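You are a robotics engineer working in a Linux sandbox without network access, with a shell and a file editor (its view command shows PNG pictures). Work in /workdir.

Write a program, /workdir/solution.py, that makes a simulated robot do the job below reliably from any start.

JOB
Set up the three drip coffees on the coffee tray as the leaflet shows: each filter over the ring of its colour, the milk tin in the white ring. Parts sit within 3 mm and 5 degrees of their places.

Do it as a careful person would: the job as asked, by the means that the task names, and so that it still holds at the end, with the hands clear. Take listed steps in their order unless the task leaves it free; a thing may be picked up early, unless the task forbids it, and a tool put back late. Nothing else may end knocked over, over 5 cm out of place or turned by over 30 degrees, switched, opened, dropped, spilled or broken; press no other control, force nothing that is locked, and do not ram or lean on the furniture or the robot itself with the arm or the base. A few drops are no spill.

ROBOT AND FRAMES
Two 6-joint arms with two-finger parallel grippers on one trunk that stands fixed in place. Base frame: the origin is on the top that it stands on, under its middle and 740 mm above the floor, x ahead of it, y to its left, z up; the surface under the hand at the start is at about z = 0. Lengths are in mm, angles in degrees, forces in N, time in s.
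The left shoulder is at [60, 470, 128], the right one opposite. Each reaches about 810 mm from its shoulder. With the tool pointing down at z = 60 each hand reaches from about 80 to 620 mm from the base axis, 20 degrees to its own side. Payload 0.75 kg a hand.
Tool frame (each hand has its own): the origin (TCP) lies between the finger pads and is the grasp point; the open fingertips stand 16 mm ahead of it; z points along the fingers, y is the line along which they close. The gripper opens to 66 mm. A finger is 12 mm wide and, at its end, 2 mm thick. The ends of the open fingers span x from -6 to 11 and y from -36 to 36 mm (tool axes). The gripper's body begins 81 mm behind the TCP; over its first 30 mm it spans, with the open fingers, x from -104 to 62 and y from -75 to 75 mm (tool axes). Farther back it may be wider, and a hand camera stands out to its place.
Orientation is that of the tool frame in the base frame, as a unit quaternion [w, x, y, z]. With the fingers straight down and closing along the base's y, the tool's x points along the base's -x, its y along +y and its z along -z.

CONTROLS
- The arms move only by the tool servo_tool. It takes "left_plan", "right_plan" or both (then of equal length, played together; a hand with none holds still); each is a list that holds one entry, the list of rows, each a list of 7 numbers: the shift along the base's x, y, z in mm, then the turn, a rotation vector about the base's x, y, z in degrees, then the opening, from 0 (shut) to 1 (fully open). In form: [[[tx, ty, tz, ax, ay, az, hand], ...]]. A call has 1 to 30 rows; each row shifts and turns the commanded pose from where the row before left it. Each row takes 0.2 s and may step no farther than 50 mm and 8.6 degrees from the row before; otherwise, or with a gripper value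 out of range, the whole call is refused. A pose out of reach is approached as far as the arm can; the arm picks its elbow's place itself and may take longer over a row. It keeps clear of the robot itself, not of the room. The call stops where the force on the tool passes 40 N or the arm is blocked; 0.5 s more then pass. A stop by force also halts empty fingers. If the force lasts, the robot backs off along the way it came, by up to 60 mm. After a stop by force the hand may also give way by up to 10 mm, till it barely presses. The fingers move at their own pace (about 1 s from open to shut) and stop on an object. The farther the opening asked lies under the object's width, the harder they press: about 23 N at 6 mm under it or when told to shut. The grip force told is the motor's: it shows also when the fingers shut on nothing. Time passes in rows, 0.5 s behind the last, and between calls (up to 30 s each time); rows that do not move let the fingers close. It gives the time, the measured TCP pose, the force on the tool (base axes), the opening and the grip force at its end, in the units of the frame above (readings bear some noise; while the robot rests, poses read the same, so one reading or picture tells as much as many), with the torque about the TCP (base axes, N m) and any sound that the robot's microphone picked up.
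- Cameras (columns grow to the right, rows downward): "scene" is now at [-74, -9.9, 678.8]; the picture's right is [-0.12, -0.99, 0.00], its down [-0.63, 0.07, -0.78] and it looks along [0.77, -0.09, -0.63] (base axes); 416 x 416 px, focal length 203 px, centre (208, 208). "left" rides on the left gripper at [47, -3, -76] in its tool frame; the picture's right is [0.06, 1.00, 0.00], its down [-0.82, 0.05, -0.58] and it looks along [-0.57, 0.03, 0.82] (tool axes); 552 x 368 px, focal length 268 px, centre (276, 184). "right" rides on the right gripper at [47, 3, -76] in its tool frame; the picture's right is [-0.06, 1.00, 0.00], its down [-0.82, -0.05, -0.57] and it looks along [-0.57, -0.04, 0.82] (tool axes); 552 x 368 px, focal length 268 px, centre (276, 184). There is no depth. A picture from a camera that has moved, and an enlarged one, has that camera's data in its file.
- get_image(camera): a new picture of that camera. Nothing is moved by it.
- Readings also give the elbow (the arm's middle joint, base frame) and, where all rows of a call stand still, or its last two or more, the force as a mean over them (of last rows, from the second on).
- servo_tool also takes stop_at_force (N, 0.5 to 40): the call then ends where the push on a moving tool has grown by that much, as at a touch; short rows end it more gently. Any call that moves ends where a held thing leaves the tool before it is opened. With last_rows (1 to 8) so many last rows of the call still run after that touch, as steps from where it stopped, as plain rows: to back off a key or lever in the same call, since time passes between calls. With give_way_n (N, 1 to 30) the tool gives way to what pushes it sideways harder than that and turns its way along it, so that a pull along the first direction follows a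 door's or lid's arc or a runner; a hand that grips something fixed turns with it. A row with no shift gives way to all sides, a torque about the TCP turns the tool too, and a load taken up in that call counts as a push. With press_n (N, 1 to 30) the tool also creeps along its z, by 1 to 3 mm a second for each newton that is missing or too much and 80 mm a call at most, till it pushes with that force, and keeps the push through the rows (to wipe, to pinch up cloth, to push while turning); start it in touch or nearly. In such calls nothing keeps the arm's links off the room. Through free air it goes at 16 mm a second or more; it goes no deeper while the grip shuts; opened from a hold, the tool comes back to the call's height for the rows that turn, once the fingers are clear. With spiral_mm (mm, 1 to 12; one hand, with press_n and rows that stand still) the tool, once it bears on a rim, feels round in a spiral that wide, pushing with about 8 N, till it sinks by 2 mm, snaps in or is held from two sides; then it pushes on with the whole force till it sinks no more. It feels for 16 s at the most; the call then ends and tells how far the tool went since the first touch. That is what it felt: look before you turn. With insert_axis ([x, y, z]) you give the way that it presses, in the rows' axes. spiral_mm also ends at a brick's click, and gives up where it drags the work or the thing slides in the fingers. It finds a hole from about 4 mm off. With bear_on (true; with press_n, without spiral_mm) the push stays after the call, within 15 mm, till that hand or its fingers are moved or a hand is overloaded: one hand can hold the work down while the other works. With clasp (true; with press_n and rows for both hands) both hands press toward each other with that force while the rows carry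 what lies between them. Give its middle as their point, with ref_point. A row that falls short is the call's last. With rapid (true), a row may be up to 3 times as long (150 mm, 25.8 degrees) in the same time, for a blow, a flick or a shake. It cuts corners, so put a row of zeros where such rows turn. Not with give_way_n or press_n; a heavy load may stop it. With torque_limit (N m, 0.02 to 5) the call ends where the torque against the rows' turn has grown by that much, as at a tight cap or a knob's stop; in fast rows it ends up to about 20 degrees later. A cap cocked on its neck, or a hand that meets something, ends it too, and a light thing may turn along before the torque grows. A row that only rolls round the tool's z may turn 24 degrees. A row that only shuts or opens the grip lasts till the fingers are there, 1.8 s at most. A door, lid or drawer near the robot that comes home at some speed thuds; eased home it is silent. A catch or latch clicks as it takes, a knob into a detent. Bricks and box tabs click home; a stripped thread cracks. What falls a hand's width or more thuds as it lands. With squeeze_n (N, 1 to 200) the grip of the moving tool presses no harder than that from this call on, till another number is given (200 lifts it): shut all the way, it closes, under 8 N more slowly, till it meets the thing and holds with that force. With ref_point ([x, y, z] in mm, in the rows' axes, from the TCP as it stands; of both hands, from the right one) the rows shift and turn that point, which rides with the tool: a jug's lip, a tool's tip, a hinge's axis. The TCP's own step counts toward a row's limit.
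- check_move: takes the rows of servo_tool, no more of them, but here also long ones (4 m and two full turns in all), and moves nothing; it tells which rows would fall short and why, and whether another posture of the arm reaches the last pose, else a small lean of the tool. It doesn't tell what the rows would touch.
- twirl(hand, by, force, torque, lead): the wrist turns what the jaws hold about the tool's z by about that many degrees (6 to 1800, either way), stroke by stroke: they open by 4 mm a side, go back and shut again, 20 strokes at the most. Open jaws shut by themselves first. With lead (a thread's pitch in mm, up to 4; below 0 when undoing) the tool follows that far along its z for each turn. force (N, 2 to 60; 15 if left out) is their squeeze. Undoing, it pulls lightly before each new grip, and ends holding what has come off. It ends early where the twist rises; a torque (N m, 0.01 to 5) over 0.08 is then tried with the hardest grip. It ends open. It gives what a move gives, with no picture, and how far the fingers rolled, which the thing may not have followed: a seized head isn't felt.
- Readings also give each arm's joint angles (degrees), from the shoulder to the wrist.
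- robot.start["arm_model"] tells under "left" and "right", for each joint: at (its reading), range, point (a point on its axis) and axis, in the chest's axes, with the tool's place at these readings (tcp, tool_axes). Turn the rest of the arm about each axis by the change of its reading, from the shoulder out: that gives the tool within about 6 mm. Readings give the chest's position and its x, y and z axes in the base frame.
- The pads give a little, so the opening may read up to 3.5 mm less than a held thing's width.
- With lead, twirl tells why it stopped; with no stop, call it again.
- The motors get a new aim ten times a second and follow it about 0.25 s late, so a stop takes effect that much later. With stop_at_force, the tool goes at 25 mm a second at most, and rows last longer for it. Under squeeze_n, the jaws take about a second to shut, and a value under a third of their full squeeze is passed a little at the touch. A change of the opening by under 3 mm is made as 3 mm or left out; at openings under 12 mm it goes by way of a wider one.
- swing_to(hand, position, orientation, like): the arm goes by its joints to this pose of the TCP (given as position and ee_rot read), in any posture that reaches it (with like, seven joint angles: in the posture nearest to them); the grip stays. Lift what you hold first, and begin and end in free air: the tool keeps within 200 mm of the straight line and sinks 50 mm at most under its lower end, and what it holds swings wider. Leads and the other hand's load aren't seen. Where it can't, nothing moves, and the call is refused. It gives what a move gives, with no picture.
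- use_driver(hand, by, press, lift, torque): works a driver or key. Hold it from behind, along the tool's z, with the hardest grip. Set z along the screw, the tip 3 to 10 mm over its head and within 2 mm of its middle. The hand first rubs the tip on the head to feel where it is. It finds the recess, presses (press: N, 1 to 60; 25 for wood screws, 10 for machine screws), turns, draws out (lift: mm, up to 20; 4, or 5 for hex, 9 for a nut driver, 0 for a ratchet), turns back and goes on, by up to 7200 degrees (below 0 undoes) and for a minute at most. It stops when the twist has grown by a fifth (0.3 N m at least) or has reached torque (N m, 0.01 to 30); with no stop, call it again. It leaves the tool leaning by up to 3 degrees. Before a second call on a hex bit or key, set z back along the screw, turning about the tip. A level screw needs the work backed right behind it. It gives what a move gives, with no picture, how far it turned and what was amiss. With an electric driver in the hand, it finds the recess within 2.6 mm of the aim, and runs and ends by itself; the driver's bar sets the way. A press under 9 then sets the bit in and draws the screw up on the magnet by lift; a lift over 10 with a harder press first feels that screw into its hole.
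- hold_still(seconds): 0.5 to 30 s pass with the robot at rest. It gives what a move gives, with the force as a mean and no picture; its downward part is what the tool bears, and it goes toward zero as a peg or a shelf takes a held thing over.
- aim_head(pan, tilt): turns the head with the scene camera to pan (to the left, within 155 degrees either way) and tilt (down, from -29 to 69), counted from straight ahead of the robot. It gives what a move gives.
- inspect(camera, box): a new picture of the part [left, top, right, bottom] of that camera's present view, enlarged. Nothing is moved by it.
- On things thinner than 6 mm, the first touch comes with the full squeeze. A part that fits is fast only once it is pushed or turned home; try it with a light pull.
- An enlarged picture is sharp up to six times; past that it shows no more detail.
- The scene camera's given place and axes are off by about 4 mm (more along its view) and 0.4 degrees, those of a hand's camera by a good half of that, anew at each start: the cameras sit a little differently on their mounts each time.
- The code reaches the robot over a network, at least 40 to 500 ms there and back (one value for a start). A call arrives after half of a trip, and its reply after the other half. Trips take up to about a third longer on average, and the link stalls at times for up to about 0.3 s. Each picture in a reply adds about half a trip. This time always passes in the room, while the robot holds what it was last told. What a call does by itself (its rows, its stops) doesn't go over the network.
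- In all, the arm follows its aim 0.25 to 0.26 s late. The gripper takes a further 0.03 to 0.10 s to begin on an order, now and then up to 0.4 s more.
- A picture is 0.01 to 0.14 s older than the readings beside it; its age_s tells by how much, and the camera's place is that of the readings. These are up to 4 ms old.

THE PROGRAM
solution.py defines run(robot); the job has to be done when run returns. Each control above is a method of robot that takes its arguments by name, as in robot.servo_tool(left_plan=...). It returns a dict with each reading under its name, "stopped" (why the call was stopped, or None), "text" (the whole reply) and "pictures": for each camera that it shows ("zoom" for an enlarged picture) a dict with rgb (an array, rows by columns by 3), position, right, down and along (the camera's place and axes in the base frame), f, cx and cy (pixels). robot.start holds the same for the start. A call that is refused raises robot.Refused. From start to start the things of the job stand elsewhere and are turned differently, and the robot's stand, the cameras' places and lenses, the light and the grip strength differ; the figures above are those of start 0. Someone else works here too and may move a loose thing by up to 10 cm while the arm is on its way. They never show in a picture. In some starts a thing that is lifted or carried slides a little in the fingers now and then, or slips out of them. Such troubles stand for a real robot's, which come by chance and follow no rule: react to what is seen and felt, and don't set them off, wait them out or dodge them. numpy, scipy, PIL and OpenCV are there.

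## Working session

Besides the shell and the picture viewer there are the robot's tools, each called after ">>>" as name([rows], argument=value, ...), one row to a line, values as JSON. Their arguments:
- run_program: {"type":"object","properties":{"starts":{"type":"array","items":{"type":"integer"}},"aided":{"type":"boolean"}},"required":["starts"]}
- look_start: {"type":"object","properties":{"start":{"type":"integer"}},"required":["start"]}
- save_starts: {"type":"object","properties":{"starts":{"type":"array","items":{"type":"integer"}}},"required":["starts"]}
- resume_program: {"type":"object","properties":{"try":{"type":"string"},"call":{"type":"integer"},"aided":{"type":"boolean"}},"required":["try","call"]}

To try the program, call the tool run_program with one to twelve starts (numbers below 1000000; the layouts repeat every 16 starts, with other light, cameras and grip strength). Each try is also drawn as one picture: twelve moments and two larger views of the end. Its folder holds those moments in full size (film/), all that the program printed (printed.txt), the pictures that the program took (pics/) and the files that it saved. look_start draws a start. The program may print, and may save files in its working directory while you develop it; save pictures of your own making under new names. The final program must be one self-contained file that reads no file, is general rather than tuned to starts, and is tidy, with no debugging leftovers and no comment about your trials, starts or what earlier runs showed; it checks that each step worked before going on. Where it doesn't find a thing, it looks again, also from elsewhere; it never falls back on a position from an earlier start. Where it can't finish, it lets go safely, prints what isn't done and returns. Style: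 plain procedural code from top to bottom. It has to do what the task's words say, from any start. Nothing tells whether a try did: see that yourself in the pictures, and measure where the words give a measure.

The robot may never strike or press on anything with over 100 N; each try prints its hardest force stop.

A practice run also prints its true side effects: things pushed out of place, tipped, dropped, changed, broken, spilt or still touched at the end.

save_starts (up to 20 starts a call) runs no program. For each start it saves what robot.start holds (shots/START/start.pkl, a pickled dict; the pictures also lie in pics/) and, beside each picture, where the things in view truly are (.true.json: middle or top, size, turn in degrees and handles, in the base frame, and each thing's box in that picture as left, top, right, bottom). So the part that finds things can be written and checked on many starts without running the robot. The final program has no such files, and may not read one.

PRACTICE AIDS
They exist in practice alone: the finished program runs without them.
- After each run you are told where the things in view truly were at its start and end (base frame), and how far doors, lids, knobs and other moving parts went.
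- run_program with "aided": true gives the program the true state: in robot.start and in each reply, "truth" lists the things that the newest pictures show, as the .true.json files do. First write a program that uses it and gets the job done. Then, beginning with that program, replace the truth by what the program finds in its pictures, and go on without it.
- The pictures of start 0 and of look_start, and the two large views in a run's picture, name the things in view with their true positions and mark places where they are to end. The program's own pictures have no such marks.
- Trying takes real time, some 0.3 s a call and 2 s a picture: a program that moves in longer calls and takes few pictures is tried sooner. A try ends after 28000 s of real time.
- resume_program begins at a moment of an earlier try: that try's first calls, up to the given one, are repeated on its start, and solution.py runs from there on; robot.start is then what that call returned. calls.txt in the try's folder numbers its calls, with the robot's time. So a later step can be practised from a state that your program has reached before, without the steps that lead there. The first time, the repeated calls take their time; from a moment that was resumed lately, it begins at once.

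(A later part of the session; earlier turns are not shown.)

```bash
cd /workdir && cat src/g_*.py src/h_*.py
```

```text
# ---------------------------------------------------------------- moving an arm

# The hand lies off its reading by: joint offsets, sag of four joints per N m, shift and
# tilt of the shoulder, shift and tilt of the tool, and a rest that holds only nearby.
ERROR_SIZES = np.r_[np.array([1, 1, 1, 2, 2, 3, 0.3, 0.5, 2, 2]) * DEG, 6, 6, 3, 0.5 * DEG, 0.5 * DEG,
                    0.7, 0.7, 0.7, 0.3 * DEG, 0.3 * DEG, [0.5] * 3, [0.12 * DEG] * 3]
NEARBY = slice(20, 26)
# A joint rests off its command by a sag, and by friction against its last motion.
SAG_PER_TORQUE = np.array([0, -0.18, -0.13, -1.6, -1.0, 0]) * DEG
FRICTION = np.array([0.33, 0.15, 0, 0, 0.1, 0.2]) * DEG
FRICTION_PER_TORQUE = np.array([0, 0.09, 0.135, 0, 0, 0]) * DEG
SQUEEZE = 16
NUDGE = 4.0


def new_arm(hand, reply):
    arm = {"hand": hand, "errors": np.zeros(len(ERROR_SIZES)), "spread": np.diag(ERROR_SIZES ** 2),
           "directions": np.zeros(6), "lead": np.zeros(6), "opening": FULL_OPENING, "held": None,
           "looked_from": np.zeros(3)}
    note_reading(arm, reply)
    return arm


def note_reading(arm, reply):
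    hand = arm["hand"]
    w, x, y, z = reply[hand + "_ee_rot"]
    arm["read"] = np.array(reply[hand + "_position"], float), Rotation.from_quat([x, y, z, w]).as_matrix()
    arm["q"] = inverse(hand, *arm["read"])[0]
    arm["width"] = reply[hand + "_opening"]
    arm["posture"] = list(reply[hand + "_joint angles"])


def true_pose(hand, q, errors):
    """Where the tool truly is at these joint readings."""
    sag = np.r_[0, errors[6:10], 0] * gravity_torques(hand, q)
    position, axes = forward(hand, q + errors[:6] + sag)[:2]
    tilt = turn([*errors[13:15], 0])
    position = tilt @ (position + axes @ errors[15:18] - SHOULDER[hand]) + SHOULDER[hand]
    return (position + errors[10:13] + errors[20:23],
            turn(errors[23:]) @ tilt @ axes @ turn([*errors[18:20], 0]))


def pose_of(arm):
    return true_pose(arm["hand"], arm["q"], arm["errors"])


def twist_between(start, end):
    return np.r_[end[0] - start[0], turn_of(end[1] @ start[1].T)]


def joints_for(arm, pose):
    """The readings at which the tool truly takes the pose; short of reach it leans more."""
    hand, aim = arm["hand"], pose
    for _ in range(3):
        q = inverse(hand, *aim)[0]
        read, true = forward(hand, q), true_pose(hand, q, arm["errors"])
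        aim = read[0] + pose[0] - true[0], pose[1] @ true[1].T @ read[1]
    return inverse(hand, *leaned(hand, aim, 2))[0]


def lag_of(arm, q, directions):
    """How far the commands lead the joints when these come in the given directions."""
    torques = gravity_torques(arm["hand"], q)
    return SAG_PER_TORQUE * torques + directions * (FRICTION + FRICTION_PER_TORQUE * np.abs(torques))


def command_for(arm, q, directions):
    command = q + lag_of(arm, q, directions) + arm["lead"]
    command[2] = max(command[2], LOWEST[2])
    return forward(arm["hand"], command)[:2]


def swing(robot, arm, command):
    """Moves the arm by its joints, which also makes its commanded pose known."""
    x, y, z, w = Rotation.from_matrix(command[1]).as_quat().tolist()
    reply = robot.swing_to(hand=arm["hand"], position=command[0].tolist(), orientation=[w, x, y, z],
                           like=arm["posture"])
    note_reading(arm, reply)
    arm["command"] = command


def send(robot, arm, commands):
    """Plays commanded poses as rows. Returns whether they ran without a stop."""
    rows = []
    for command in commands:
        twist = twist_between(arm["command"], command) / [1, 1, 1, DEG, DEG, DEG]
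        count = int(max(np.linalg.norm(twist[:3]) / 48, np.linalg.norm(twist[3:]) / 8.4)) + 1
        rows += [[*(twist / count).tolist(), arm["opening"] / FULL_OPENING]] * count
        arm["command"] = command
    for first in range(0, len(rows), 30):
        reply = robot.servo_tool(**{arm["hand"] + "_plan": [rows[first:first + 30]]}, squeeze_n=SQUEEZE)
        note_reading(arm, reply)
        if reply["stopped"]:
            arm["directions"], arm["lead"] = np.zeros(6), np.zeros(6)
            swing(robot, arm, command_for(arm, arm["q"], 0))
            return False
    return True


def set_opening(robot, arm, opening):
    arm["opening"] = opening
    return send(robot, arm, [arm["command"]] * 2)


def follow(robot, arm, corners):
    """Takes the tool along straight legs, each begun and ended slowly."""
    pose, q, commands = pose_of(arm), arm["q"], []
    arm["lead"] = np.zeros(6)
    for corner in corners:
        way = distance_between(pose, corner)
        times = np.linspace(0, 1, int(min(27, 2 + way / 40 + 0.7 * np.sqrt(way))) + 1)
        shares = times ** 2 * (3 - 2 * times)
        path = np.array([q] + [joints_for(arm, each)
                               for each in poses_between(arm["hand"], pose, corner, shares[1:])])
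        directions = np.clip(np.diff(path, axis=0) / np.diff(shares)[:, None] / (0.04 * DEG), -1, 1)
        leg = [command_for(arm, q, 0.7 * directions[0])]
        leg += [command_for(arm, each, direction) for each, direction in zip(path[1:], directions)]
        if len(commands) + len(leg) > 29:
            if not send(robot, arm, commands):
                return False
            commands = []
        pose, q, commands = corner, path[-1], commands + leg
        arm["directions"] = directions[-1]
    return send(robot, arm, commands)


def place_of(pose, point):
    return pose[0] + pose[1] @ point


def nudge(robot, arm, shift, axes, point, way):
    """A small step that shifts a point of the tool, and turns the tool toward the axes if it can.

    The wrist makes the fine corrections. The three big joints stick, so they only go on
    in the directions that the way of approach asks of them.
    """
    hand, q, last = arm["hand"], arm["q"], arm["directions"]
    position, read, joint_axes, joint_points = forward(hand, q)
    slopes = np.c_[np.cross(joint_axes, position + read @ point - joint_points), joint_axes].T
    onward = np.linalg.solve(slopes, np.r_[way, 0, 0, 0])
    allowed = np.where(np.abs(onward) > 0.04 * DEG, np.sign(onward), np.rint(last))[:3]
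    low = np.r_[np.where(allowed < 0, -1, -1e-6), -1, -1, -1]
    high = np.r_[np.where(allowed > 0, 1, 1e-6), 1, 1, 1]
    weights = 1 / np.array([0.3, 0.3, 0.6, 1.5 * DEG, 1.5 * DEG, 1.0 * DEG])
    wanted = np.r_[shift, turn_of(axes @ pose_of(arm)[1].T)]
    step = lsq_linear(np.vstack([slopes * weights[:, None], np.eye(6) / (5 * DEG)]),
                      np.r_[wanted * weights, np.zeros(6)], (low, high)).x
    lead = inverse(hand, *arm["command"])[0] - q - lag_of(arm, q, last)
    arm["lead"] = np.clip((arm["lead"] + lead) / 2, -0.8 * DEG, 0.8 * DEG)
    arm["directions"] = np.where(np.abs(step) > 0.02 * DEG, np.sign(step), last)
    return send(robot, arm, [command_for(arm, q + step, arm["directions"])])


def ease_to(robot, arm, pose, point, way, tolerance, gate=0.0):
    """Feeds a point of the tool along the way to where the pose puts it, and mends its aim.

    The gate, so far before the end, is passed only when well aimed. Returns whether the
    point got there; it may have gone a little past.
    """
    waits, pushes, nearest = 0, 0, np.inf
    for _ in range(24):
        miss = place_of(pose, point) - place_of(pose_of(arm), point)
        ahead = miss @ way
        aside = miss - ahead * way
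        if ahead < nearest - 1:
            nearest, pushes = ahead, 0
        advance = np.clip(ahead, 0, NUDGE)
        if ahead < 1.2 and np.linalg.norm(aside) < tolerance + max(0, -ahead - 1) / 2 + waits / 8:
            return True
        if ahead > gate > 0 and np.linalg.norm(aside) > 1 + waits / 8:
            advance = min(advance, max(0, ahead - gate - 3))
        waits = waits + 1 if advance < 1.2 else 0
        pushes += advance / NUDGE
        if pushes > 3.5 or not nudge(robot, arm, aside + advance * way, pose[1], point, way):
            break
    return False


def travel(robot, world, arm, pose, anyhow=False):
    """Takes the hand and what it holds to a pose, over the things in between.

    With anyhow, it takes the highest way where no way keeps the usual room.
    """
    hand, held, start = arm["hand"], arm["held"], pose_of(arm)
    load = None if held is None else load_of(held, arm["hold"])
    opening = arm["width"] if held else max(arm["width"], arm["opening"])
    corners = route(world, hand, start, pose, opening, standing(world, held), load)
    if corners is None:
        if not anyhow:
            return False
        corners = [raised(hand, start, 320, 0), raised(hand, pose, 320, 0), pose]
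    ways = [distance_between(a, b) for a, b in zip([start] + corners, corners)]
    return follow(robot, arm, [corner for corner, way in zip(corners[:-1], ways) if way > 1] + [pose])


def park(robot, world, arm):
    """Takes the hand out of the way and out of the head camera's sight."""
    home = HOME[arm["hand"]], pointing(0, 0)
    for _ in range(3):
        if distance_between(pose_of(arm), home) > 50:
            travel(robot, world, arm, home, anyhow=True)


# ---------------------------------------------------------------- looking with a hand

def find_mount(arm, picture):
    """Where the hand's camera truly sits on the tool, by how it sees the open fingers."""
    view = view_of(picture)
    view["p"], view["R"] = hold_of(arm["read"], view)
    fingers = dict(new_part("fingers", None, [0, 0, 0]), lines=FINGER_LINES)
    steps = np.c_[view["R"].T * [[0.6], [0.6], [1.5]], np.zeros((3, 3))]
    twist, _ = best_twist(view, *visible_outline(view, fingers, []),
                          twist_grid((steps[0], 12), (steps[1], 12), (steps[2], 6)), np.zeros(3), 1.2)
    shift_body(view, -twist, np.zeros(3))
    share, _ = fit([(view, fingers)], [loose([view], 3, 0.3, [0, 0, 10])], [], (3, 2, 1.5))[0]
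    return share, (view["p"], view["R"])


def carried(pose, hold):
    """The place and axes of something that rides with the tool."""
    return {"p": pose[0] + pose[1] @ hold[0], "R": pose[1] @ hold[1]}


def hand_view(arm, picture):
    view = dict(view_of(picture), **carried(pose_of(arm), arm["mount"]))
    position, axes = arm["mount"]
    view["blocks"] = gripper_blocks((-position @ axes, axes.T), arm["width"], 1.5, False)
    return view


def fade_nearby_error(arm):
    """Lets go of the error that held only where the hand last looked from."""
    position = pose_of(arm)[0]
    kept = 0.95 * np.exp(-np.linalg.norm(position - arm["looked_from"]) / 150)
    arm["looked_from"] = position
    arm["errors"][NEARBY] *= kept
    arm["spread"][NEARBY] *= kept
    arm["spread"][:, NEARBY] *= kept
    arm["spread"][NEARBY, NEARBY] += (1 - kept ** 2) * np.diag(ERROR_SIZES[NEARBY] ** 2)


def error_slopes(arm):
    """How the tool's true pose changes with each of the arm's errors."""
    pose = pose_of(arm)
    return np.array([twist_between(pose, true_pose(arm["hand"], arm["q"], arm["errors"] + step)) / step.sum()
                     for step in np.diag(0.01 * ERROR_SIZES)]).T


def coarse_twist(view, sightings, parts, spread, pivot):
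    """The twist of the hand, within its spread, that lays the known things on the edges."""
    outlines = [visible_outline(view, part, parts) for _, part in sightings]
    points, tangents = (np.vstack(each) for each in zip(*outlines))
    if len(points) < 30:
        return np.zeros(6)
    sample = points[::len(points) // 60 + 1]
    slopes = np.array([(project(view, pivot + (sample - pivot) @ turn(step[3:]).T + step[:3])
                        - project(view, sample)).ravel() / 1e-4 for step in 1e-4 * np.eye(6)]).T
    root = np.linalg.cholesky(spread)
    _, sizes, ways = np.linalg.svd(slopes @ root / np.sqrt(len(sample)), full_matrices=False)
    axes = [(root @ way * 3 / count, count) for way, size, most in zip(ways, sizes, (22, 22, 5, 3))
            if (count := min(most, int(1.5 * size)))]
    if not axes:
        return np.zeros(6)
    return -best_twist(view, points, tangents, twist_grid(*axes), pivot, 1.5)[0]


def in_sight(view, parts, farthest):
    middles = np.array([middle_of(part) for part in parts])
    depths = (middles - view["p"]) @ view["R"][:, 2]
    seen = inside(view, project(view, middles), -80) & (depths > 20) & (depths < farthest)
    return [part for part, shows in zip(parts, seen) if shows]


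def between_pads(part, pose):
    """The unknown for a held part: it can shift and swing along the pads, but hardly across."""
    unknown = loose([part], [3, 0.6, 3], [1.5, 4, 1.5], pose[0] + 10 * pose[1][:, 2])
    frame = np.kron(np.eye(2), pose[1])
    unknown["prior"] = frame @ unknown["prior"] @ frame.T
    return unknown


def follow_handles(view, part, others):
    """Turns a chamber about its axis, by up to 25 degrees, till its handles lie on their edges."""
    for degrees, count in ((1.5, 16), (0.4, 6)):
        points, tangents = visible_outline(view, part, others, 1.0)
        own = np.linalg.norm(((points - part["p"]) @ part["R"])[:, :2], axis=1) > 30
        if own.sum() < 15:
            return
        twists = twist_grid((np.r_[0, 0, 0, degrees * DEG * part["R"][:, 2]], count))
        twist, score = best_twist(view, points[own], tangents[own], twists, part["p"], 1.2)
        if score < 0.2:
            return
        shift_body(part, twist, part["p"])


def find_held(view, part, pose, others):
    """Fits the held part; if it isn't where it was, searches along the pads. Returns its share."""
    share, _ = fit([(view, part)], [between_pads(part, pose)], others)[0]
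    pivot, (x, y, z) = pose[0] + 10 * pose[1][:, 2], pose[1].T
    twists = twist_grid((np.r_[x, 0, 0, 0], 10), (np.r_[z, 0, 0, 0], 12), (np.r_[0, 0, 0, 2 * DEG * y], 10))
    before = dict(part)
    for swung, enough in ((0, 0.7), (35, 0.5), (-35, 0.5)):
        if share >= enough:
            break
        trial = dict(before)
        shift_body(trial, np.r_[0, 0, 0, swung * DEG * y], pivot)
        points, tangents = visible_outline(view, trial, others)
        if len(points) > 10:
            shift_body(trial, best_twist(view, points, tangents, twists, pivot, 2.0)[0], pivot)
        better, count = fit([(view, trial)], [between_pads(trial, pose)], others)[0]
        if better > share + 0.1 and count > 30:
            part.update(p=trial["p"], R=trial["R"])
            share = better
    if part["kind"] == "chamber":
        follow_handles(view, part, others)
    return share


def find_again(view, part, others):
    """Searches a finger's width around a part's place, also for it tipped. Returns its share."""
    trial = dict(part)
    pixel = np.linalg.norm(middle_of(part) - view["p"]) / view["f"]
    for shift, degrees in ((3.0, 5.0), (1.0, 2.0)):
        points, tangents = visible_outline(view, trial, others)
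        if len(points) < 20:
            return 0
        steps, pivot = np.diag([shift] * 3 + [degrees * DEG] * 3), points.mean(0)
        twists = twist_grid(*zip(steps, (4, 4, 3, 3, 3)))
        blur = max(1.0, round(0.6 * shift / pixel))
        shift_body(trial, best_twist(view, points, tangents, twists, pivot, blur)[0], pivot)
    share, _ = fit([(view, trial)], [loose([trial], 3, 3, pivot)], others, (3, 2, 1.5, 1.5))[0]
    if share > max(0.5, part.get("share", 0) + 0.1):
        part.update(p=trial["p"], R=trial["R"], share=share)
    return part.get("share", 0)


def look(robot, world, arm, watched=None, shift=1.0, degrees=0.2):
    """Takes a picture with the hand and learns from it where the hand truly is.

    The held part and the watched one are fitted too, the latter as far as the shift and
    the degrees allow. Both get "share", the share of their outline that was found, and
    the view that is returned gets that share for all that stands in sight. What should
    show but doesn't is marked as doubted.
    """
    fade_nearby_error(arm)
    picture = robot.get_image(camera=arm["hand"])["pictures"][arm["hand"]]
    view, pose, held = hand_view(arm, picture), pose_of(arm), arm["held"]
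    riders = [view]
    if held:
        held.update(carried(pose, arm["hold"]))
        held["share"] = find_held(view, held, pose, standing(world, held))
        arm["hold"] = hold_of(pose, held)
        riders.append(held)
    if watched:
        watched["share"] = 0
    parts = in_sight(view, standing(world, held), 650)
    if not parts:
        return dict(view, share=0)
    marks = [dict(part) for part in parts]
    slopes = error_slopes(arm)
    spread = slopes @ arm["spread"] @ slopes.T
    hand = {"bodies": riders, "pivot": pose[0], "prior": np.linalg.inv(spread)}
    sightings = [(view, mark) for mark in marks]
    hand["twist"] = coarse_twist(view, sightings, marks + riders[1:], spread, pose[0])
    for body in riders:
        shift_body(body, hand["twist"], pose[0])
    unknowns = [loose([mark], shift, degrees, mark["p"]) if part is watched
                else loose([mark], [0.5, 0.5, 0.3], 0.2, mark["p"]) for part, mark in zip(parts, marks)]
    support = fit(sightings, [hand] + unknowns, marks + riders[1:], (7, 5, 3, 2, 1.5, 1.5))
    found = sum(share * count for share, count in support) / (sum(count for _, count in support) + 20)
    if found > 0.3:
        gain = arm["spread"] @ slopes.T @ hand["prior"]
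        arm["errors"] += gain @ hand["twist"]
        arm["spread"] -= gain @ (spread - hand["spread"]) @ gain.T
        for part, mark, (share, count) in zip(parts, marks, support):
            if part is watched:
                part["share"] = share
                if share > 0.35:
                    part.update(p=mark["p"], R=mark["R"])
            elif share < 0.2 and count > 45:
                part["doubted"] = True
    if held:
        held.update(carried(pose_of(arm), arm["hold"]))
    return dict(view, share=found, **carried(pose_of(arm), arm["mount"]))


def check_place(robot, world, arm, part, shift, degrees):
    """Looks at a part at rest and corrects its place. Returns whether it was found."""
    view = look(robot, world, arm, part, shift, degrees)
    if part["share"] < 0.6:
        find_again(view, part, standing(world, part))
    if part["kind"] == "chamber" and part["share"] > 0.4:
        if not part.get("handles"):
            turn_handles(view, part, standing(world, part))
        follow_handles(view, part, standing(world, part))
    return part["share"] > 0.4


def overlooking(hand, place, distance, height, swerve=0):
    """A pose from which the hand's camera has the place in sight, so far out from the shoulder."""
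    heading = heading_of(hand, place)
    position = SHOULDER[hand] * [1, 1, 0] + about_z(heading) @ [distance, 0, height]
    return leaned(hand, (position, pointing(heading + swerve * DEG, max(0, distance - 400) / 4 * DEG)), 20)


def get_bearings(robot, world, arm):
    """Finds the camera's mount, then the arm's errors from two high views of the tray.

    Returns whether the hand made out the things on the table.
    """
    hand, tray = arm["hand"], world["tray"]["p"]
    own_side = tray + 0.45 * (SHOULDER[hand] - tray) * [0, 1, 0]
    best, good = -1, 0
    for place, distance, height, swerve in ((own_side, 400, 210, 0), (tray, 480, 215, 8),
                                            (tray, 440, 240, -8), (own_side, 450, 180, 0)):
        if not travel(robot, world, arm, overlooking(hand, place, distance, height, swerve)):
            continue
        if best < 0.8:
            share, mount = find_mount(arm, robot.get_image(camera=hand)["pictures"][hand])
            if share > best:
                best, arm["mount"] = share, mount
        good += look(robot, world, arm)["share"] > 0.3
        if good == 2:
            break
    return good > 0
```

```bash
cd /workdir && cat src/i_*.py src/j_*.py; cat dev/x_log.py dev/ev.sh dev/build.sh
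```

```text
# ---------------------------------------------------------------- keeping track of the table

def survey(robot, world, area):
    """With both hands parked, an enlarged view of an area of the table."""
    for arm in world["arms"].values():
        park(robot, world, arm)
    whole = robot.get_image(camera="scene")["pictures"]["scene"]
    world.setdefault("head", view_of(whole))
    corners = box_corners([*area[0], 0], [*area[1], 100])
    return head_view(world, stitched(whole, head_tiles(robot, world, corners, 70)))


def first_survey(robot, world):
    """Finds the tray, the mat, the leaflet and the parts. Returns whether the tray was found."""
    for pan, tilt in ((-6, 50), (0, 44), (-12, 56)):
        robot.aim_head(pan=pan, tilt=tilt)
        world.pop("head", None)
        view = survey(robot, world, WORK_AREA)
        if found := find_rings(view, []):
            break
    else:
        return False
    world["rings"], world["tray"] = found
    world["mat"] = find_mat(view, world["tray"])
    refine_head(view, world, False)
    world["mat"] = find_mat(view, world["tray"])
    world["parts"] = find_parts(view, world, all_wanted(), WORK_AREA, standing(world))
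    refine_head(view, world, False)
    world["mat"] = find_mat(view, world["tray"])
    refine_head(view, world, True)
    world["leaflet"], world["ground"] = find_leaflet(world["head"]), ground_of(world)
    return True


def missing_parts(world):
    wanted = all_wanted()
    for part in world["parts"]:
        wanted.remove((part["kind"], part["colour"]))
    return wanted


def forget(world, part):
    """Strikes off a part that isn't where it was thought to be, and what sat on it."""
    world["parts"] = [other for other in world["parts"] if other is not part]
    world["lost"].append(part)
    for other in world["parts"]:
        if other.get("seat") is part:
            forget(world, other)


def follow_tray(view, world):
    """Finds the tray anew if it has been moved, and with it what stands on it."""
    rings = [dict(ring) for ring in world["rings"].values()]
    placed = [part for part in world["parts"] if part.get("ring")]
    support = fit([(view, ring) for ring in rings], [loose(rings, 0.3, 0.1, world["tray"]["p"])],
                  world["parts"], (2, 1.5))
    if sum((share - 0.25) * count for share, count in support) > 0:
        return
    found = find_rings(view, [])
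    if found and np.linalg.norm(found[1]["p"] - world["tray"]["p"]) > 3:
        old, new = ([rings[colour]["p"] for colour in ("white", "red")] for rings in (world["rings"], found[0]))
        twist = np.r_[found[1]["p"] - world["tray"]["p"], turn_of(aligning(unit(old[0] - old[1]), unit(new[0] - new[1])))]
        for body in placed + list(world["rings"].values()) + [world["tray"]]:
            shift_body(body, twist, world["tray"]["p"])
        world["ground"] = ground_of(world)


def search_by_hand(robot, world):
    """Looks for the missing parts with the hands: where they were last, then all over the mat."""
    mat = world["mat"]
    places = [part["p"] for part in world["lost"][::-1] if (part["kind"], part["colour"]) in missing_parts(world)]
    places = places[:2] + [mat["p"] + mat["R"] @ [x, y, 0] for x, y in (
        (150, 100), (110, 330), (-110, 300), (150, -100), (110, -330), (-110, -300))]
    for place in places:
        if not missing_parts(world):
            return
        arm = world["arms"][min(HANDS, key=lambda hand: np.linalg.norm(place - SHOULDER[hand]))]
        distance = np.clip(np.linalg.norm((place - SHOULDER[arm["hand"]])[:2]) - 110 + place[2] / 2, 230, 580)
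        arm["opening"] = FULL_OPENING
        pose = overlooking(arm["hand"], place, distance, 235)
        if not (make_ready(robot, world, arm) and travel(robot, world, arm, pose)):
            continue
        view = look(robot, world, arm)
        area = np.array([place[:2] - 150, place[:2] + 150])
        world["parts"] += find_parts(view, world, missing_parts(world), area, standing(world))
        for part in world["lost"][::-1]:
            if ((part["kind"], part["colour"]) in missing_parts(world) and part.get("ring")
                    and placed_part(world, part["kind"], part["ring"]) is None
                    and placed_part(world, SEATS[part["kind"]][0], part["ring"]) is part["seat"]):
                part["share"] = 0
                if find_again(view, part, standing(world)) > 0.65:
                    world["parts"].append(part)
                    judge_seat(world, part)


def resurvey(robot, world):
    """Looks over the table again, and finds anew the parts that aren't where they were."""
    view = survey(robot, world, WIDER_AREA)
    follow_tray(view, world)
    covered = [part.get("seat") for part in world["parts"]]
    for part in world["parts"]:
        part["costs"] = {}
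        if part["kind"] in ("glass", "plate") and any(part is seat for seat in covered):
            continue
        trial = dict(part)
        share, count = fit([(view, trial)], [freedom(world, trial)], standing(world, part))[0]
        if share < (0.2 if part.get("ring") else 0.35) if count > 25 else part.get("doubted") and not part.get("ring"):
            forget(world, part)
        elif not part.get("ring") and share > 0.5 and np.linalg.norm(trial["p"] - part["p"]) > 3:
            part.update(p=trial["p"], R=trial["R"])
    for part in standing(world):
        part.pop("doubted", None)
    world["parts"] += find_parts(view, world, missing_parts(world), WIDER_AREA, standing(world))
    search_by_hand(robot, world)


def make_ready(robot, world, arm):
    """Gets the other hand out of the way. Returns whether this one knows where it is."""
    for other in world["arms"].values():
        if other is not arm:
            park(robot, world, other)
    arm["ready"] = arm.get("ready") or get_bearings(robot, world, arm)
    return arm["ready"]


def judge_seat(world, part):
    """Notes how a part over its ring is amiss, if it is, and whether to set it once more."""
    goal = goal_of(world, part["kind"], part["ring"])
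    off = np.linalg.norm((part["p"] - world["rings"][part["ring"]]["p"])[:2])
    mendable = np.linalg.norm((part["p"] - goal["p"])[:2]) > 1 and part["kind"] != "disc"
    turned = 0
    if part["kind"] == "chamber":
        turned = abs((yaw_of(part["R"]) - yaw_of(goal["R"]) + np.pi / 2) % np.pi - np.pi / 2)
    seated = abs(part["p"][2] - goal["p"][2]) < 2 and part["R"][2, 2] > np.cos(4 * DEG)
    if seated:
        part.update(p=np.r_[part["p"][:2], goal["p"][2]], R=about_z(yaw_of(part["R"])))
    part["fault"] = ("doesn't sit level" if not seated else "is off its place" if off > 3
                     else "is turned" if turned > 5 * DEG else None)
    part["settings"] = part.get("settings", 0) + 1
    part["again"] = (part["settings"] < (5 if part["fault"] else 3)
                     and (not seated or turned > 3 * DEG or off > 2 and mendable))


# ---------------------------------------------------------------- taking and setting down

PINCH = np.array([0, 0, 10.0])
# A part is let go this far over its seat, so that it isn't dragged along it.
FALL = 2.8


def release(robot, arm, opening):
    """Opens the fingers and draws them back along their length."""
    arm["held"] = None
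    set_opening(robot, arm, opening)
    follow(robot, arm, [backed_off(pose_of(arm), BACK_OFF)])


def check_hold(robot, world, arm, seat=None):
    """Looks how the part sits in the fingers. Returns what went wrong, or None."""
    view = look(robot, world, arm, seat, 0.7)
    if arm["held"]["share"] < 0.35:
        return "it can't be made out in the fingers"
    return "its seat can't be made out" if seat and view["share"] < 0.3 else None


def still_holds(arm):
    return arm["width"] > GRIPS[arm["held"]["kind"]][2] - 7


def take(robot, world, arm, move):
    """Grips and lifts the part. Returns what went wrong, or None."""
    part = move["part"]
    low, _, width, wide, _ = GRIPS[part["kind"]]
    arm["opening"] = wide
    planned = gripping(part, move["lean"], move["take"])
    if not travel(robot, world, arm, backed_off(planned, BACK_OFF)):
        return "the hand didn't get to it"
    if not check_place(robot, world, arm, part, 1.0, 0.3 if part["R"][2, 2] > np.cos(DEG) else 3.0):
        forget(world, part)
        return "it isn't where it was"
    pose = gripping(part, move["lean"], move["take"])
    if distance_between(planned, pose) > 20 or any(other.get("doubted") for other in standing(world)):
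        return "things have moved"
    pose = leaned(arm["hand"], pose, 3)
    if not (follow(robot, arm, [backed_off(pose, 16)]) and ease_to(robot, arm, pose, PINCH, pose[1][:, 2], 1.3)):
        release(robot, arm, wide)
        return "the fingers didn't get round it"
    set_opening(robot, arm, 0)
    if abs(arm["width"] + 1 - width) > 4.5:
        release(robot, arm, wide)
        forget(world, part)
        return "the fingers didn't close on it"
    pose = pose_of(arm)
    pinched = part["p"] + part["R"][:, 2] * low
    part["p"] = part["p"] - pose[1][:, 1] * ((pinched - pose[0]) @ pose[1][:, 1])
    arm["held"], arm["hold"] = part, hold_of(pose, part)
    lifted = shifted(pose, (LIFT + depth_of(part)) * UP)
    part.update(seat=None, ring=None, costs={})
    if not (follow(robot, arm, [lifted]) and still_holds(arm)):
        return "it didn't come up with the hand"
    return check_hold(robot, world, arm)


def present_goal(world, move):
    """The move's goal by the latest knowledge of its seat."""
    goal = move["goal"]
    if goal.get("ring") is None:
        return goal
    return setting_down(goal_of(world, goal["kind"], goal["ring"]), move["lean"], move["put"])


def putting(world, arm, move):
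    """The tool's pose that brings the part, as it is held, to its goal; None if there is none."""
    hand, (place, held_axes), goal = arm["hand"], arm["hold"], present_goal(world, move)
    seat = goal.get("seat")
    others = [part for part in standing(world, arm["held"]) if part is not seat]
    for swerve in (0,) if goal["kind"] == "chamber" and seat else (0, 10, -10, 20, -20):
        axes = gripping(goal, move["lean"], move["put"] + swerve * DEG)[1]
        axes = aligning(axes @ held_axes[:, 2], goal["R"][:, 2]) @ axes
        if goal["kind"] == "chamber" and seat:
            off = yaw_of(goal["R"]) - yaw_of(axes @ held_axes)
            axes = about_z((off + np.pi / 2) % np.pi - np.pi / 2) @ axes
        level = axes
        for _ in range(3):
            axes = leaned(hand, (goal["p"] - axes @ place, axes), 3)[1]
        if np.linalg.norm(turn_of(axes @ level.T)) > 2.5 * DEG:
            continue
        for higher in range(25 if goal["kind"] == "disc" and seat else 4):
            pose = goal["p"] - axes @ place + higher * UP, axes
            points, margins = robot_points(hand, [pose, backed_off(pose, 20)], GRIPS[goal["kind"]][4])
            if (clearance(points, margins, others, [world["leaflet"]]).min() > -2 and reach_left(hand, pose) > 0
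                    and clearance(points, margins, [seat] if seat else [], world["ground"]).min() > -1):
                return pose
    return None


def put(robot, world, arm, move, anyhow=False):
    """Carries the held part to its goal and lowers it. Returns what went wrong, or None."""
    hand, goal = arm["hand"], move["goal"]
    seat = goal.get("seat")
    watched = seat if seat and seat["kind"] != "ring" else None
    for _ in range(3):
        if (pose := putting(world, arm, move)) is None:
            return "it has shifted too far in the fingers"
        rim = goal["p"][2] + move["rise"] - HOVER
        gate = max(0, rim - place_of(pose, arm["hold"][0])[2])
        over = leaned(hand, shifted(pose, (gate + HOVER) * UP), 5)
        if not (travel(robot, world, arm, over, anyhow) and still_holds(arm)):
            return "it didn't get to its place"
        for stop_at_height, tolerance in ((FALL, 0.7), (FALL, 0.9)) if seat else ((1.5, 3),):
            if (trouble := check_hold(robot, world, arm, watched)) and not anyhow:
                return trouble
            if (pose := putting(world, arm, move)) is None:
                return "it has shifted too far in the fingers"
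            arrived = ease_to(robot, arm, shifted(pose, stop_at_height * UP), arm["hold"][0], -UP, tolerance,
                              gate - stop_at_height)
            if not still_holds(arm):
                return "it slipped out"
            if not arrived:
                break
        if arrived or anyhow:
            return None
        follow(robot, arm, [over])
    return "it doesn't go into its seat"


def let_go(robot, world, arm, move):
    """Opens the fingers, backs off, and looks whether the part stands where it should."""
    part, goal = arm["held"], move["goal"]
    part.update(carried(pose_of(arm), arm["hold"]))
    release(robot, arm, GRIPS[part["kind"]][4])
    if goal.get("ring"):
        height = goal_of(world, part["kind"], goal["ring"])["p"][2]
    else:
        height = resting(world, part["p"][None, :2])[0][0, 2]
    part.update(p=np.r_[part["p"][:2], height], R=about_z(yaw_of(part["R"])),
                seat=goal.get("seat"), ring=goal.get("ring"))
    if not check_place(robot, world, arm, part, [2, 2, 1], [1.5, 1.5, 3]):
        forget(world, part)
        return "it isn't where it was let go"
    if goal.get("ring"):
        judge_seat(world, part)
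    elif rests_level(world, part):
        part.update(p=np.r_[part["p"][:2], height], R=about_z(yaw_of(part["R"])))
    return None


def set_aside(robot, world, arm, move):
    """After trouble, sets down what the hand holds on a free spot nearby."""
    part, hand = arm["held"], arm["hand"]
    here = pose_of(arm)[0]
    spots = sorted(free_spots(world, part), key=lambda pair: np.linalg.norm((pair[0] - here)[:2]) / 50
                   + max(0, 30 - pair[1]) / 4 + stretch(hand, pair[0]))
    for spot, _ in spots[::2]:
        if not still_holds(arm):
            break
        azimuth = heading_of(hand, spot)
        stop = setting_down(dict(part, p=spot, R=np.eye(3), seat=None, ring=None), move["lean"], azimuth)
        aside = dict(move, goal=stop, put=azimuth, rise=HOVER)
        if putting(world, arm, aside) is not None and put(robot, world, arm, aside, anyhow=True) is None:
            let_go(robot, world, arm, aside)
            return
    lose(robot, world, arm, move)


def lose(robot, world, arm, move):
    """Takes the hand away from a part that has left it, and notes where that part may be."""
    part, goal = arm["held"], move["goal"]
    part.update(carried(pose_of(arm), arm["hold"]))
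    if goal.get("ring") and np.linalg.norm((part["p"] - goal["p"])[:2]) < 20:
        part.update({key: goal_of(world, part["kind"], goal["ring"])[key] for key in ("p", "seat", "ring")})
    forget(world, part)
    release(robot, arm, arm["width"] + 6 if still_holds(arm) else GRIPS[part["kind"]][4])


def do_move(robot, world, move):
    """Takes a part and sets it down. Returns what went wrong, or None."""
    arm, part = world["arms"][move["hand"]], move["part"]
    if not make_ready(robot, world, arm):
        return "the hand's camera doesn't make out the table"
    trouble = take(robot, world, arm, move) or put(robot, world, arm, move)
    if trouble is None:
        return let_go(robot, world, arm, move)
    if arm["held"] and not still_holds(arm):
        lose(robot, world, arm, move)
        return "it slipped out"
    part.setdefault("failed", []).append(move)
    if arm["held"]:
        set_aside(robot, world, arm, move)
    return trouble


# ---------------------------------------------------------------- the job

MOST_MOVES, MOST_TROUBLES = 70, 14


def name_of(kind, colour):
    return f"{colour} {kind}" if colour else kind


def set_up(robot, world):
    """Moves part after part. It ends when a fresh look shows nothing more that can be done."""
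    search_by_hand(robot, world)
    troubles, just_looked = 0, False
    for _ in range(MOST_MOVES):
        move = next_move(world)
        if move is None and just_looked or troubles == MOST_TROUBLES:
            return
        trouble = do_move(robot, world, move) if move else None
        if trouble:
            print(f"The {name_of(move['part']['kind'], move['part']['colour'])}: {trouble}.")
            troubles += 1
        just_looked = move is None
        if trouble or move is None or any(part.get("doubted") for part in standing(world)):
            resurvey(robot, world)


def report(world):
    faults = [f"there is no {goal['kind']} at the {goal['ring']} ring" for goal in open_goals(world, COUNT)]
    faults += [f"the {part['kind']} at the {part['ring']} ring {part['fault']}"
               for part in world["parts"] if part.get("ring") and part["fault"]]
    print("Not done: " + "; ".join(faults) + "." if faults else "The three coffees and the tin are set up.")


def run(robot):
    world = {"arms": {hand: new_arm(hand, robot.start) for hand in HANDS}, "parts": [], "lost": []}
    rows = [[[0, 0, 20, 0, 0, 0, 1]] * 2]
    robot.servo_tool(left_plan=rows, right_plan=rows)
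    for hand, arm in world["arms"].items():
        swing(robot, arm, (HOME[hand], pointing(0, 0)))
    if not first_survey(robot, world):
        print("Not done: the coffee tray wasn't found, and nothing was moved.")
        return
    set_up(robot, world)
    for arm in world["arms"].values():
        park(robot, world, arm)
    report(world)


# ======== dev logging
import pickle as _pk, time as _tm, traceback as _tb, copy as _cp
_LOG=[]; _SNAP={}; _TXT=[]; _S={'n':0,'truth':[], 't0':_tm.process_time()}
np.set_printoptions(precision=1,suppress=True,linewidth=200)
def note(*a):
    _TXT.append('%3d '%_S['n']+' '.join(str(x) for x in a))
def _strip(r): return dict(r,pictures={k:{a:b for a,b in p.items() if a!='rgb'} for k,p in r.get('pictures',{}).items()})
class _Rec:
    def __init__(s,robot):
        s.r=robot; s.start=robot.start; s.Refused=robot.Refused; _LOG.append(('start',{},_strip(robot.start)))
    def __getattr__(s,name):
        f=getattr(s.r,name)
        def g(**kw):
            _S['n']+=1
            r=f(**kw); _LOG.append((name,kw,_strip(r)))
            if r.get('stopped'): note('STOPPED',name,r['stopped'])
            if 'time' in r: _S['time']=r['time']
            for k in r:
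                if 'sound' in k or 'hear' in k: note('SOUND',r[k])
            return r
        return g
def _nm(p): return p['kind']+':'+str(p['colour'] or '')
def _light(world): return {k:v for k,v in world.items() if k!='head'}
_o={k:globals()[k] for k in 'look do_move run ease_to resurvey follow judge_seat find_again forget set_aside search_by_hand find_parts putting'.split()}
def look(robot,world,arm,watched=None,*a,**k):
    _SNAP[_S['n']+1]=_cp.deepcopy((_light(world),arm,watched,a))
    p0=pose_of(arm); h0=arm.get('hold'); w0=None if watched is None else dict(watched)
    v=_o['look'](robot,world,arm,watched,*a,**k); d=twist_between(p0,pose_of(arm)); t='   look f%.2f d%s %s'%(v['share'],d[:3],d[3:]/DEG)
    if arm['held']: d=twist_between(h0,arm['hold']); t+=' held %.2f %s %s w%.1f'%(arm['held']['share'],d[:3],d[3:]/DEG,arm['width'])
    if watched is not None: d=twist_between((w0['p'],w0['R']),(watched['p'],watched['R'])); t+=' %s %.2f %s %s'%(watched['kind'],watched.get('share',0),d[:3],d[3:]/DEG)
    note(t)
    for p in standing(world):
        if p.get('doubted'): note('DOUBT',_nm(p),p['p'])
    return v
def find_again(view,part,others):
    w0=dict(part); r=_o['find_again'](view,part,others); d=twist_between((w0['p'],w0['R']),(part['p'],part['R'])); note('AGAIN',_nm(part),'%.2f>%.2f'%(w0.get('share',0),r),d[:3],d[3:]/DEG); return r
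def ease_to(robot,arm,pose,point,way,tol,gate=0.0):
    n=_S['n']; r=_o['ease_to'](robot,arm,pose,point,way,tol,gate); note('   ease' if r else 'EASE FAILED',_S['n']-n,place_of(pose_of(arm),point)-place_of(pose,point),'tilt %.1f'%(np.linalg.norm(turn_of(pose_of(arm)[1]@pose[1].T))/DEG)); return r
def forget(world,part): note('FORGET',_nm(part),part['p']); _o['forget'](world,part)
def set_aside(*a): note('ASIDE'); _o['set_aside'](*a)
def search_by_hand(robot,world):
    if missing_parts(world): note('HANDSEARCH',missing_parts(world))
    _o['search_by_hand'](robot,world)
def find_parts(view,world,wanted,*a,**k):
    r=_o['find_parts'](view,world,wanted,*a,**k)
    if len(wanted)>8: note('FOUND',len(r),'least %.2f'%min(p['share'] for p in r))
    elif wanted: note('FOUND',[(_nm(p),p['p'].round().tolist(),p['R'][:,2].round(2).tolist(),round(p['share'],2)) for p in r])
    return r
def resurvey(robot,world,*a,**k):
    _SNAP['r%d'%(_S['n']+1)]=_cp.deepcopy(_light(world)); note('RESURVEY'); r=_o['resurvey'](robot,world,*a,**k)
    if missing_parts(world): note('MISSING',missing_parts(world))
    return r
def judge_seat(world,p):
    z=p['p'][2]; tilt=np.arccos(min(1,p['R'][2,2]))/DEG; _o['judge_seat'](world,p)
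    note('REDO off' if p['again'] else '   ok off',(p['p']-world['rings'][p['ring']]['p'])[:2].round(1),'dz %.1f tilt %.1f'%(z-goal_of(world,p['kind'],p['ring'])['p'][2],tilt),'yaw %.1f'%((yaw_of(p['R'])-yaw_of(world['tray']['R']))/DEG%180-90) if p['kind']=='chamber' else '',p['fault'] or '')
def do_move(robot,world,m):
    _S['world']=world; p,g,h=m['part'],m['goal'],m['hand']
    note('MOVE t%.0f'%_S.get('time',0),_nm(p),p['p'].round(),'->',g.get('ring') or g['p'].round(),h,'lean %.0f take %.0f put %.0f cost %.0f'%(m['lean']/DEG,(m['take']-heading_of(h,p['p']))/DEG,(m['put']-heading_of(h,g['p']))/DEG,m['cost']))
    t=_o['do_move'](robot,world,m)
    if t: note('TROUBLE',t)
    return t
def run(robot):
    try: _o['run'](_Rec(robot))
    except Exception: note('CRASH',_tb.format_exc()); print(_tb.format_exc()[-600:])
    note('END cpu %.0f'%(_tm.process_time()-_S['t0']))
    if type(robot).__name__!='Replay':
        open('notes.txt','w').write('\n'.join(_TXT)+'\n'); _pk.dump((_LOG,_SNAP,{k:v for k,v in _S.get('world',{}).get('head',{}).items() if k in('p','R','f','centre')}),open('log.pkl','wb'))
#!/bin/bash
# events of runs, with the move that they belong to
for r in "$@"; do echo "== $r"; awk '/ MOVE /{m=$0; next} /^ *[0-9]+ [A-Z][A-Z]/{if(m!=""&&$2!="END"&&!($2=="FOUND"&&$4=="least")){print m; m=""} print}' /workdir/runs/$r/notes.txt | cut -c1-220; done
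#!/bin/bash
# dev/build.sh [extra files]: solution.py = src parts + extras
cd /workdir
cat src/[a-y]_*.py "$@" > solution.py
python3 -m py_compile solution.py && echo built $(wc -l < solution.py) lines
```

```bash
cd /workdir && dev/ev.sh 017_start2 017_start8 017_start13; cat dev/showlook.py dev/replay.py dev/track.py dev/lib.py
```

```text
== 017_start2
 15 FOUND 16 least 0.59
 89 MOVE t164 tin: [667. 254.   6.] -> white left lean 36 take 0 put 0 cost 6
115 REDO off [0.7 2.1] dz 0.3 tilt 1.2  
115 MOVE t208 tin: [530.  35.  22.] -> white left lean 24 take 0 put 0 cost 2
117 AGAIN tin: 0.58>0.58 [0. 0. 0.] [0. 0. 0.]
136 REDO off [-2.8  0.8] dz 0.6 tilt 2.5  
136 MOVE t233 tin: [527.  34.  22.] -> white left lean 24 take 0 put 0 cost 2
148 ASIDE
158 TROUBLE it has shifted too far in the fingers
158 RESURVEY
178 MOVE t275 tin: [439. 227.   8.] -> white left lean 24 take 24 put 0 cost 5
205 AGAIN tin: 0.54>0.66 [-2.2 -0.   0.9] [-0.3  2.1 -0. ]
205 REDO off [-2.8  2.4] dz 1.9 tilt 2.8  is off its place
205 MOVE t319 tin: [527.  36.  22.] -> white left lean 28 take 36 put 0 cost 4
207 AGAIN tin: 0.37>0.66 [-0.7  0.9  2.7] [ 1.5  2.  -0. ]
225 EASE FAILED 6 [ 1.7 -1.   8.8] tilt 0.4
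235 EASE FAILED 7 [ 0.5 -0.8  7.4] tilt 0.6
278 MOVE t418 glass: [359. 252.   8.] -> gold left lean 8 take 0 put 0 cost 0
317 EASE FAILED 24 [ 1.2 -1.   2.2] tilt 0.8
331 EASE FAILED 11 [ 0.4 -0.9 16.2] tilt 0.3
342 EASE FAILED 8 [ 0.2  0.8 14.7] tilt 0.5
343 ASIDE
352 TROUBLE it doesn't go into its seat
352 RESURVEY
372 MOVE t519 glass: [425. 227.   8.] -> gold left lean 8 take 36 put 0 cost 2
396 EASE FAILED 10 [ 0.  -1.3 10.1] tilt 0.2
426 AGAIN glass: 0.58>0.58 [0. 0. 0.] [0. 0. 0.]
604 MOVE t881 disc: [ 478. -182.    8.] -> teal right lean 28 take 12 put 0 cost 7
623 EASE FAILED 3 [-0.   0.6 54. ] tilt 1.0
644 MOVE t938 disc: [574. 294.   8.] -> gold left lean 19 take 0 put 0 cost 2
662 EASE FAILED 3 [ 0.4 -1.  46.8] tilt 0.3
747 MOVE t1090 lid:gold [ 617. -446.   -0.] -> gold right lean 32 take 0 put 0 cost 3
769 EASE FAILED 6 [0.  0.8 3.6] tilt 0.6
782 MOVE t1143 lid:red [ 550. -170.    8.] -> red right lean 19 take 12 put 0 cost 1
811 RESURVEY
832 END cpu 77
== 017_start8
 15 FOUND 16 least 0.73
 84 MOVE t167 tin: [309. 351.   6.] -> white left lean 24 take -36 put 0 cost 3
110 AGAIN tin: 0.54>0.54 [0. 0. 0.] [0. 0. 0.]
110 REDO off [-0.2  2.2] dz 0.8 tilt 2.3  
110 MOVE t214 tin: [523.  32.  22.] -> white left lean 24 take 0 put 0 cost 2
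133 REDO off [-0.4  2.1] dz 0.9 tilt 1.4  
341 MOVE t596 chamber:red [385. 137.   8.] -> red left lean 36 take 24 put -10 cost 5
355 STOPPED servo_tool stopped in row 10 (left hand): the held thing left the tool; the commanded pose is now the measured one
356 FORGET chamber:red [386.3 137.8 118.2]
358 TROUBLE it slipped out
358 RESURVEY
378 FOUND []
378 HANDSEARCH [('chamber', 'red')]
380 FOUND []
382 FOUND []
384 FOUND []
386 FOUND []
389 FOUND []
391 FOUND []
393 FOUND []
393 MISSING [('chamber', 'red')]
393 RESURVEY
413 FOUND []
413 HANDSEARCH [('chamber', 'red')]
415 FOUND []
417 FOUND []
419 FOUND []
421 FOUND []
424 FOUND []
426 FOUND []
428 FOUND []
428 MISSING [('chamber', 'red')]
429 END cpu 71
== 017_start13
 15 FOUND 16 least 0.68
127 MOVE t266 glass: [ 393. -485.    4.] -> teal right lean 14 take 0 put 0 cost 1
131 AGAIN glass: 0.12>0.12 [0. 0. 0.] [0. 0. 0.]
131 FORGET glass: [ 392.8 -485.4    3.8]
131 TROUBLE it isn't where it was
131 RESURVEY
151 FOUND [('glass:', [365.0, -550.0, -0.0], [-0.0, 0.0, 1.0], np.float64(0.76))]
266 MOVE t506 plate:teal [ 678. -205.   -0.] -> teal right lean 44 take 0 put 0 cost 8
268 AGAIN plate:teal 0.54>0.74 [-7.1 -1.   6.1] [-0.6  4.3  0.2]
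288 MOVE t540 lid:red [672. 111.   6.] -> [630. 249.  10.] left lean 56 take 0 put -24 cost 20
308 RESURVEY
329 END cpu 108
# showlook.py RUN n1 n2 ... : redo these looks with the present src and draw the outlines
from lib import *
from replay import *
import copy
def redo(R,n):
    world,arm,watched,a=copy.deepcopy(R.S[n]); R.n=n-1
    f=look(R,world,arm,watched,*a)['share']; pic=R.reply(n)['pictures'][arm['hand']]
    if arm['held']: arm['held'].update(carried(pose_of(arm),arm['hold']))
    return world,arm,watched,hand_view(arm,pic),f
if __name__=='__main__':
    R=Replay(sys.argv[1]); ims=[]
    for n in map(int,sys.argv[2:]):
        world,arm,watched,view,f=redo(R,n); parts=standing(world)
        im=draw(view,parts,1.5 if 0 else 1,only=in_sight(view,parts,650)); cv2.putText(im,'%d f%.2f'%(n,f),(4,360),0,.5,(0,255,255),1); ims.append(im)
    cols=min(3,len(ims)); ims+=[ims[0]*0]*(-len(ims)%cols)
    cv2.imwrite('/workdir/viz/a.png',np.vstack([np.hstack(ims[i:i+cols]) for i in range(0,len(ims),cols)]))
# from replay import *; G=load(run); R=Replay(run); G['run'](R)   (uses the run's own solution.py)
import pickle,glob,os,cv2,numpy as np
class Done(BaseException): pass
def pictures_by_call(run,L):
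    files=sorted(glob.glob(f'/workdir/runs/{run}/pics/*.png'),key=lambda f:int(os.path.basename(f).split('_')[0]))
    out={}; k=0
    files=[f for f in files if not os.path.basename(f).startswith('000_')]
    for n,(name,kw,r) in enumerate(L):
        if n==0: continue
        for cam in r.get('pictures',{}):
            out[n,cam]=files[k]; k+=1
    assert k==len(files),(k,len(files))
    return out
class Replay:
    class Refused(Exception): pass
    def __init__(s,run,stop=None):
        s.L,s.S,s.H=pickle.load(open(f'/workdir/runs/{run}/log.pkl','rb')); s.n=0; s.stop=stop
        s.files=pictures_by_call(run,s.L); s.start=s.L[0][2]
    def reply(s,n):
        r=s.L[n][2]
        return dict(r,pictures={c:dict(p,rgb=cv2.imread(s.files[n,c])[:,:,::-1].copy()) for c,p in r.get('pictures',{}).items()})
    def __getattr__(s,name):
        def g(**kw):
            s.n+=1
            if s.stop and s.n>s.stop or s.n>=len(s.L): raise Done()
            assert s.L[s.n][0]==name,(s.n,name,s.L[s.n][0])
            return s.reply(s.n)
        return g
def load(run):
    G={'__name__':'sol'}; exec(compile(open(f'/workdir/runs/{run}/solution.py').read(),'sol','exec'),G); return G
# track.py RUN... : changes of parts on the tray over time (needs aided run)
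import pickle,sys,re,numpy as np
def placed(truth):
    tray=[t for t in truth if 'tray' in t['name']]
    out={}
    for t in truth:
        c=np.array(t['centre']); k=[k for k in('glass','tin','plate','chamber','disc','lid') if k in t['name'].split()]
        if not k or not TR: continue
        d=(c[:2]-TR[0])@TR[1]
        if np.abs(np.abs(d)-52).max()<8 and abs(c[2]-dict(glass=62,tin=48,plate=105,chamber=135,disc=142,lid=175)[k[0]])<3.5:
            ring={(1,1):'white',(1,-1):'teal',(-1,1):'gold',(-1,-1):'red'}[tuple(np.sign(d).astype(int))]
            out[k[0]+':'+ring]=(d-52*np.sign(d),(t['yaw']-TR[2]+90)%180-90 if k[0]=='chamber' else 0,t['tilt'],c[2])
    return out
for run in sys.argv[1:]:
    L,S,H=pickle.load(open(f'/workdir/runs/{run}/log.pkl','rb')); TR=None; last={}; hist={}
    notes=open(f'/workdir/runs/{run}/notes.txt').read().split('\n')
    moves=[(int(l.split()[0]),l.split()[3].split(':')[0]+':'+l.split('->')[1].split()[0]) for l in notes if ' MOVE ' in l]
    oks=[(int(l.split()[0]),l.split('off')[1]) for l in notes if 'ok off' in l]
    for n,(name,kw,r) in enumerate(L):
        if not r.get('pictures'): continue
        for t in r.get('truth',[]):
            if 'tray' in t['name']: a=np.radians(t['yaw']-90); TR=(np.array(t['centre'][:2]),np.array([[np.cos(a),-np.sin(a)],[np.sin(a),np.cos(a)]]),t['yaw'])
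        for k,v in placed(r.get('truth',[])).items():
            if k not in last or np.abs(v[0]-last[k][0]).max()>.1 or abs(v[1]-last[k][1])>.5 or v[2]!=last[k][2]:
                mv=[m for c,m in moves if c<n][-1]
                hist.setdefault(k,[]).append('%d%s(%.0f,%.0f%s%s)'%(n,'' if mv==k else '['+mv+']',*v[0],' y%d'%v[1] if 'cham' in k else '',' t%d'%v[2] if v[2] else '')); last[k]=v
    print('==',run)
    for k,h in hist.items():
        est=[o for c,o in oks if [m for cc,m in moves if cc<c][-1]==k]
        print('  %-13s'%k,' '.join(h),'| est',re.sub(' +',' ',est[-1]) if est else '')
import glob,pickle,sys,json
sys.path.insert(0,'/workdir/dev')
for _f in sorted(glob.glob('/workdir/src/[a-y]_*.py')): exec(compile(open(_f).read(),_f,'exec'))
np.set_printoptions(precision=2,suppress=True,linewidth=200)
def truth_parts(things):
    out=[]
    for t in things:
        n=t['name']; c=np.array(t['centre'])
        if 'tray' in n:
            for col,dx,dy in (('white',1,1),('teal',1,-1),('gold',-1,1),('red',-1,-1)):
                out.append(new_part('ring',col,[c[0]+52*dx,c[1]+52*dy,22]))
            continue
        kind=[k for k in ('glass','tin','plate','chamber','disc','lid') if k in n.split()]
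        if not kind: continue
        kind=kind[0]; col=n.split()[0] if kind in('plate','chamber','lid') else None
        p=new_part(kind,col,c-[0,0,HEIGHT[kind]/2],about_z(t['yaw']*DEG)); p['tilt']=t['tilt']; p['handles']=True
        out.append(p)
    return out
def draw(view,parts,scale=2,only=None,col=(255,0,255)):
    im=cv2.resize(view['rgb'][:,:,::-1],None,fx=scale,fy=scale,interpolation=cv2.INTER_CUBIC)
    for part in (only or parts):
        P,T=visible_outline(view,part,parts)
        for u in project(view,P):
            x,y=np.rint((u+.5)*scale-.5).astype(int); im[y:y+1+(scale>1),x:x+1+(scale>1)]=col
    return im
def mat(q): return Rotation.from_quat([q[1],q[2],q[3],q[0]]).as_matrix()
def shade(view,im,D=300):
    h,w=view['rgb'].shape[:2]; uu,vv=np.meshgrid(np.arange(w),np.arange(h))
    d=np.c_[(uu.ravel()-view['centre'][0])/view['f'],(vv.ravel()-view['centre'][1])/view['f'],np.ones(h*w)]@view['R'].T
    m=hidden_by_blocks(view['p']+D*d,view['p'],view['blocks']).reshape(h,w).astype(np.uint8)
    m=cv2.resize(m,im.shape[1::-1],interpolation=cv2.INTER_NEAREST)
    cv2.drawContours(im,cv2.findContours(m,cv2.RETR_LIST,cv2.CHAIN_APPROX_NONE)[0],-1,(0,255,0),1); return im
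```

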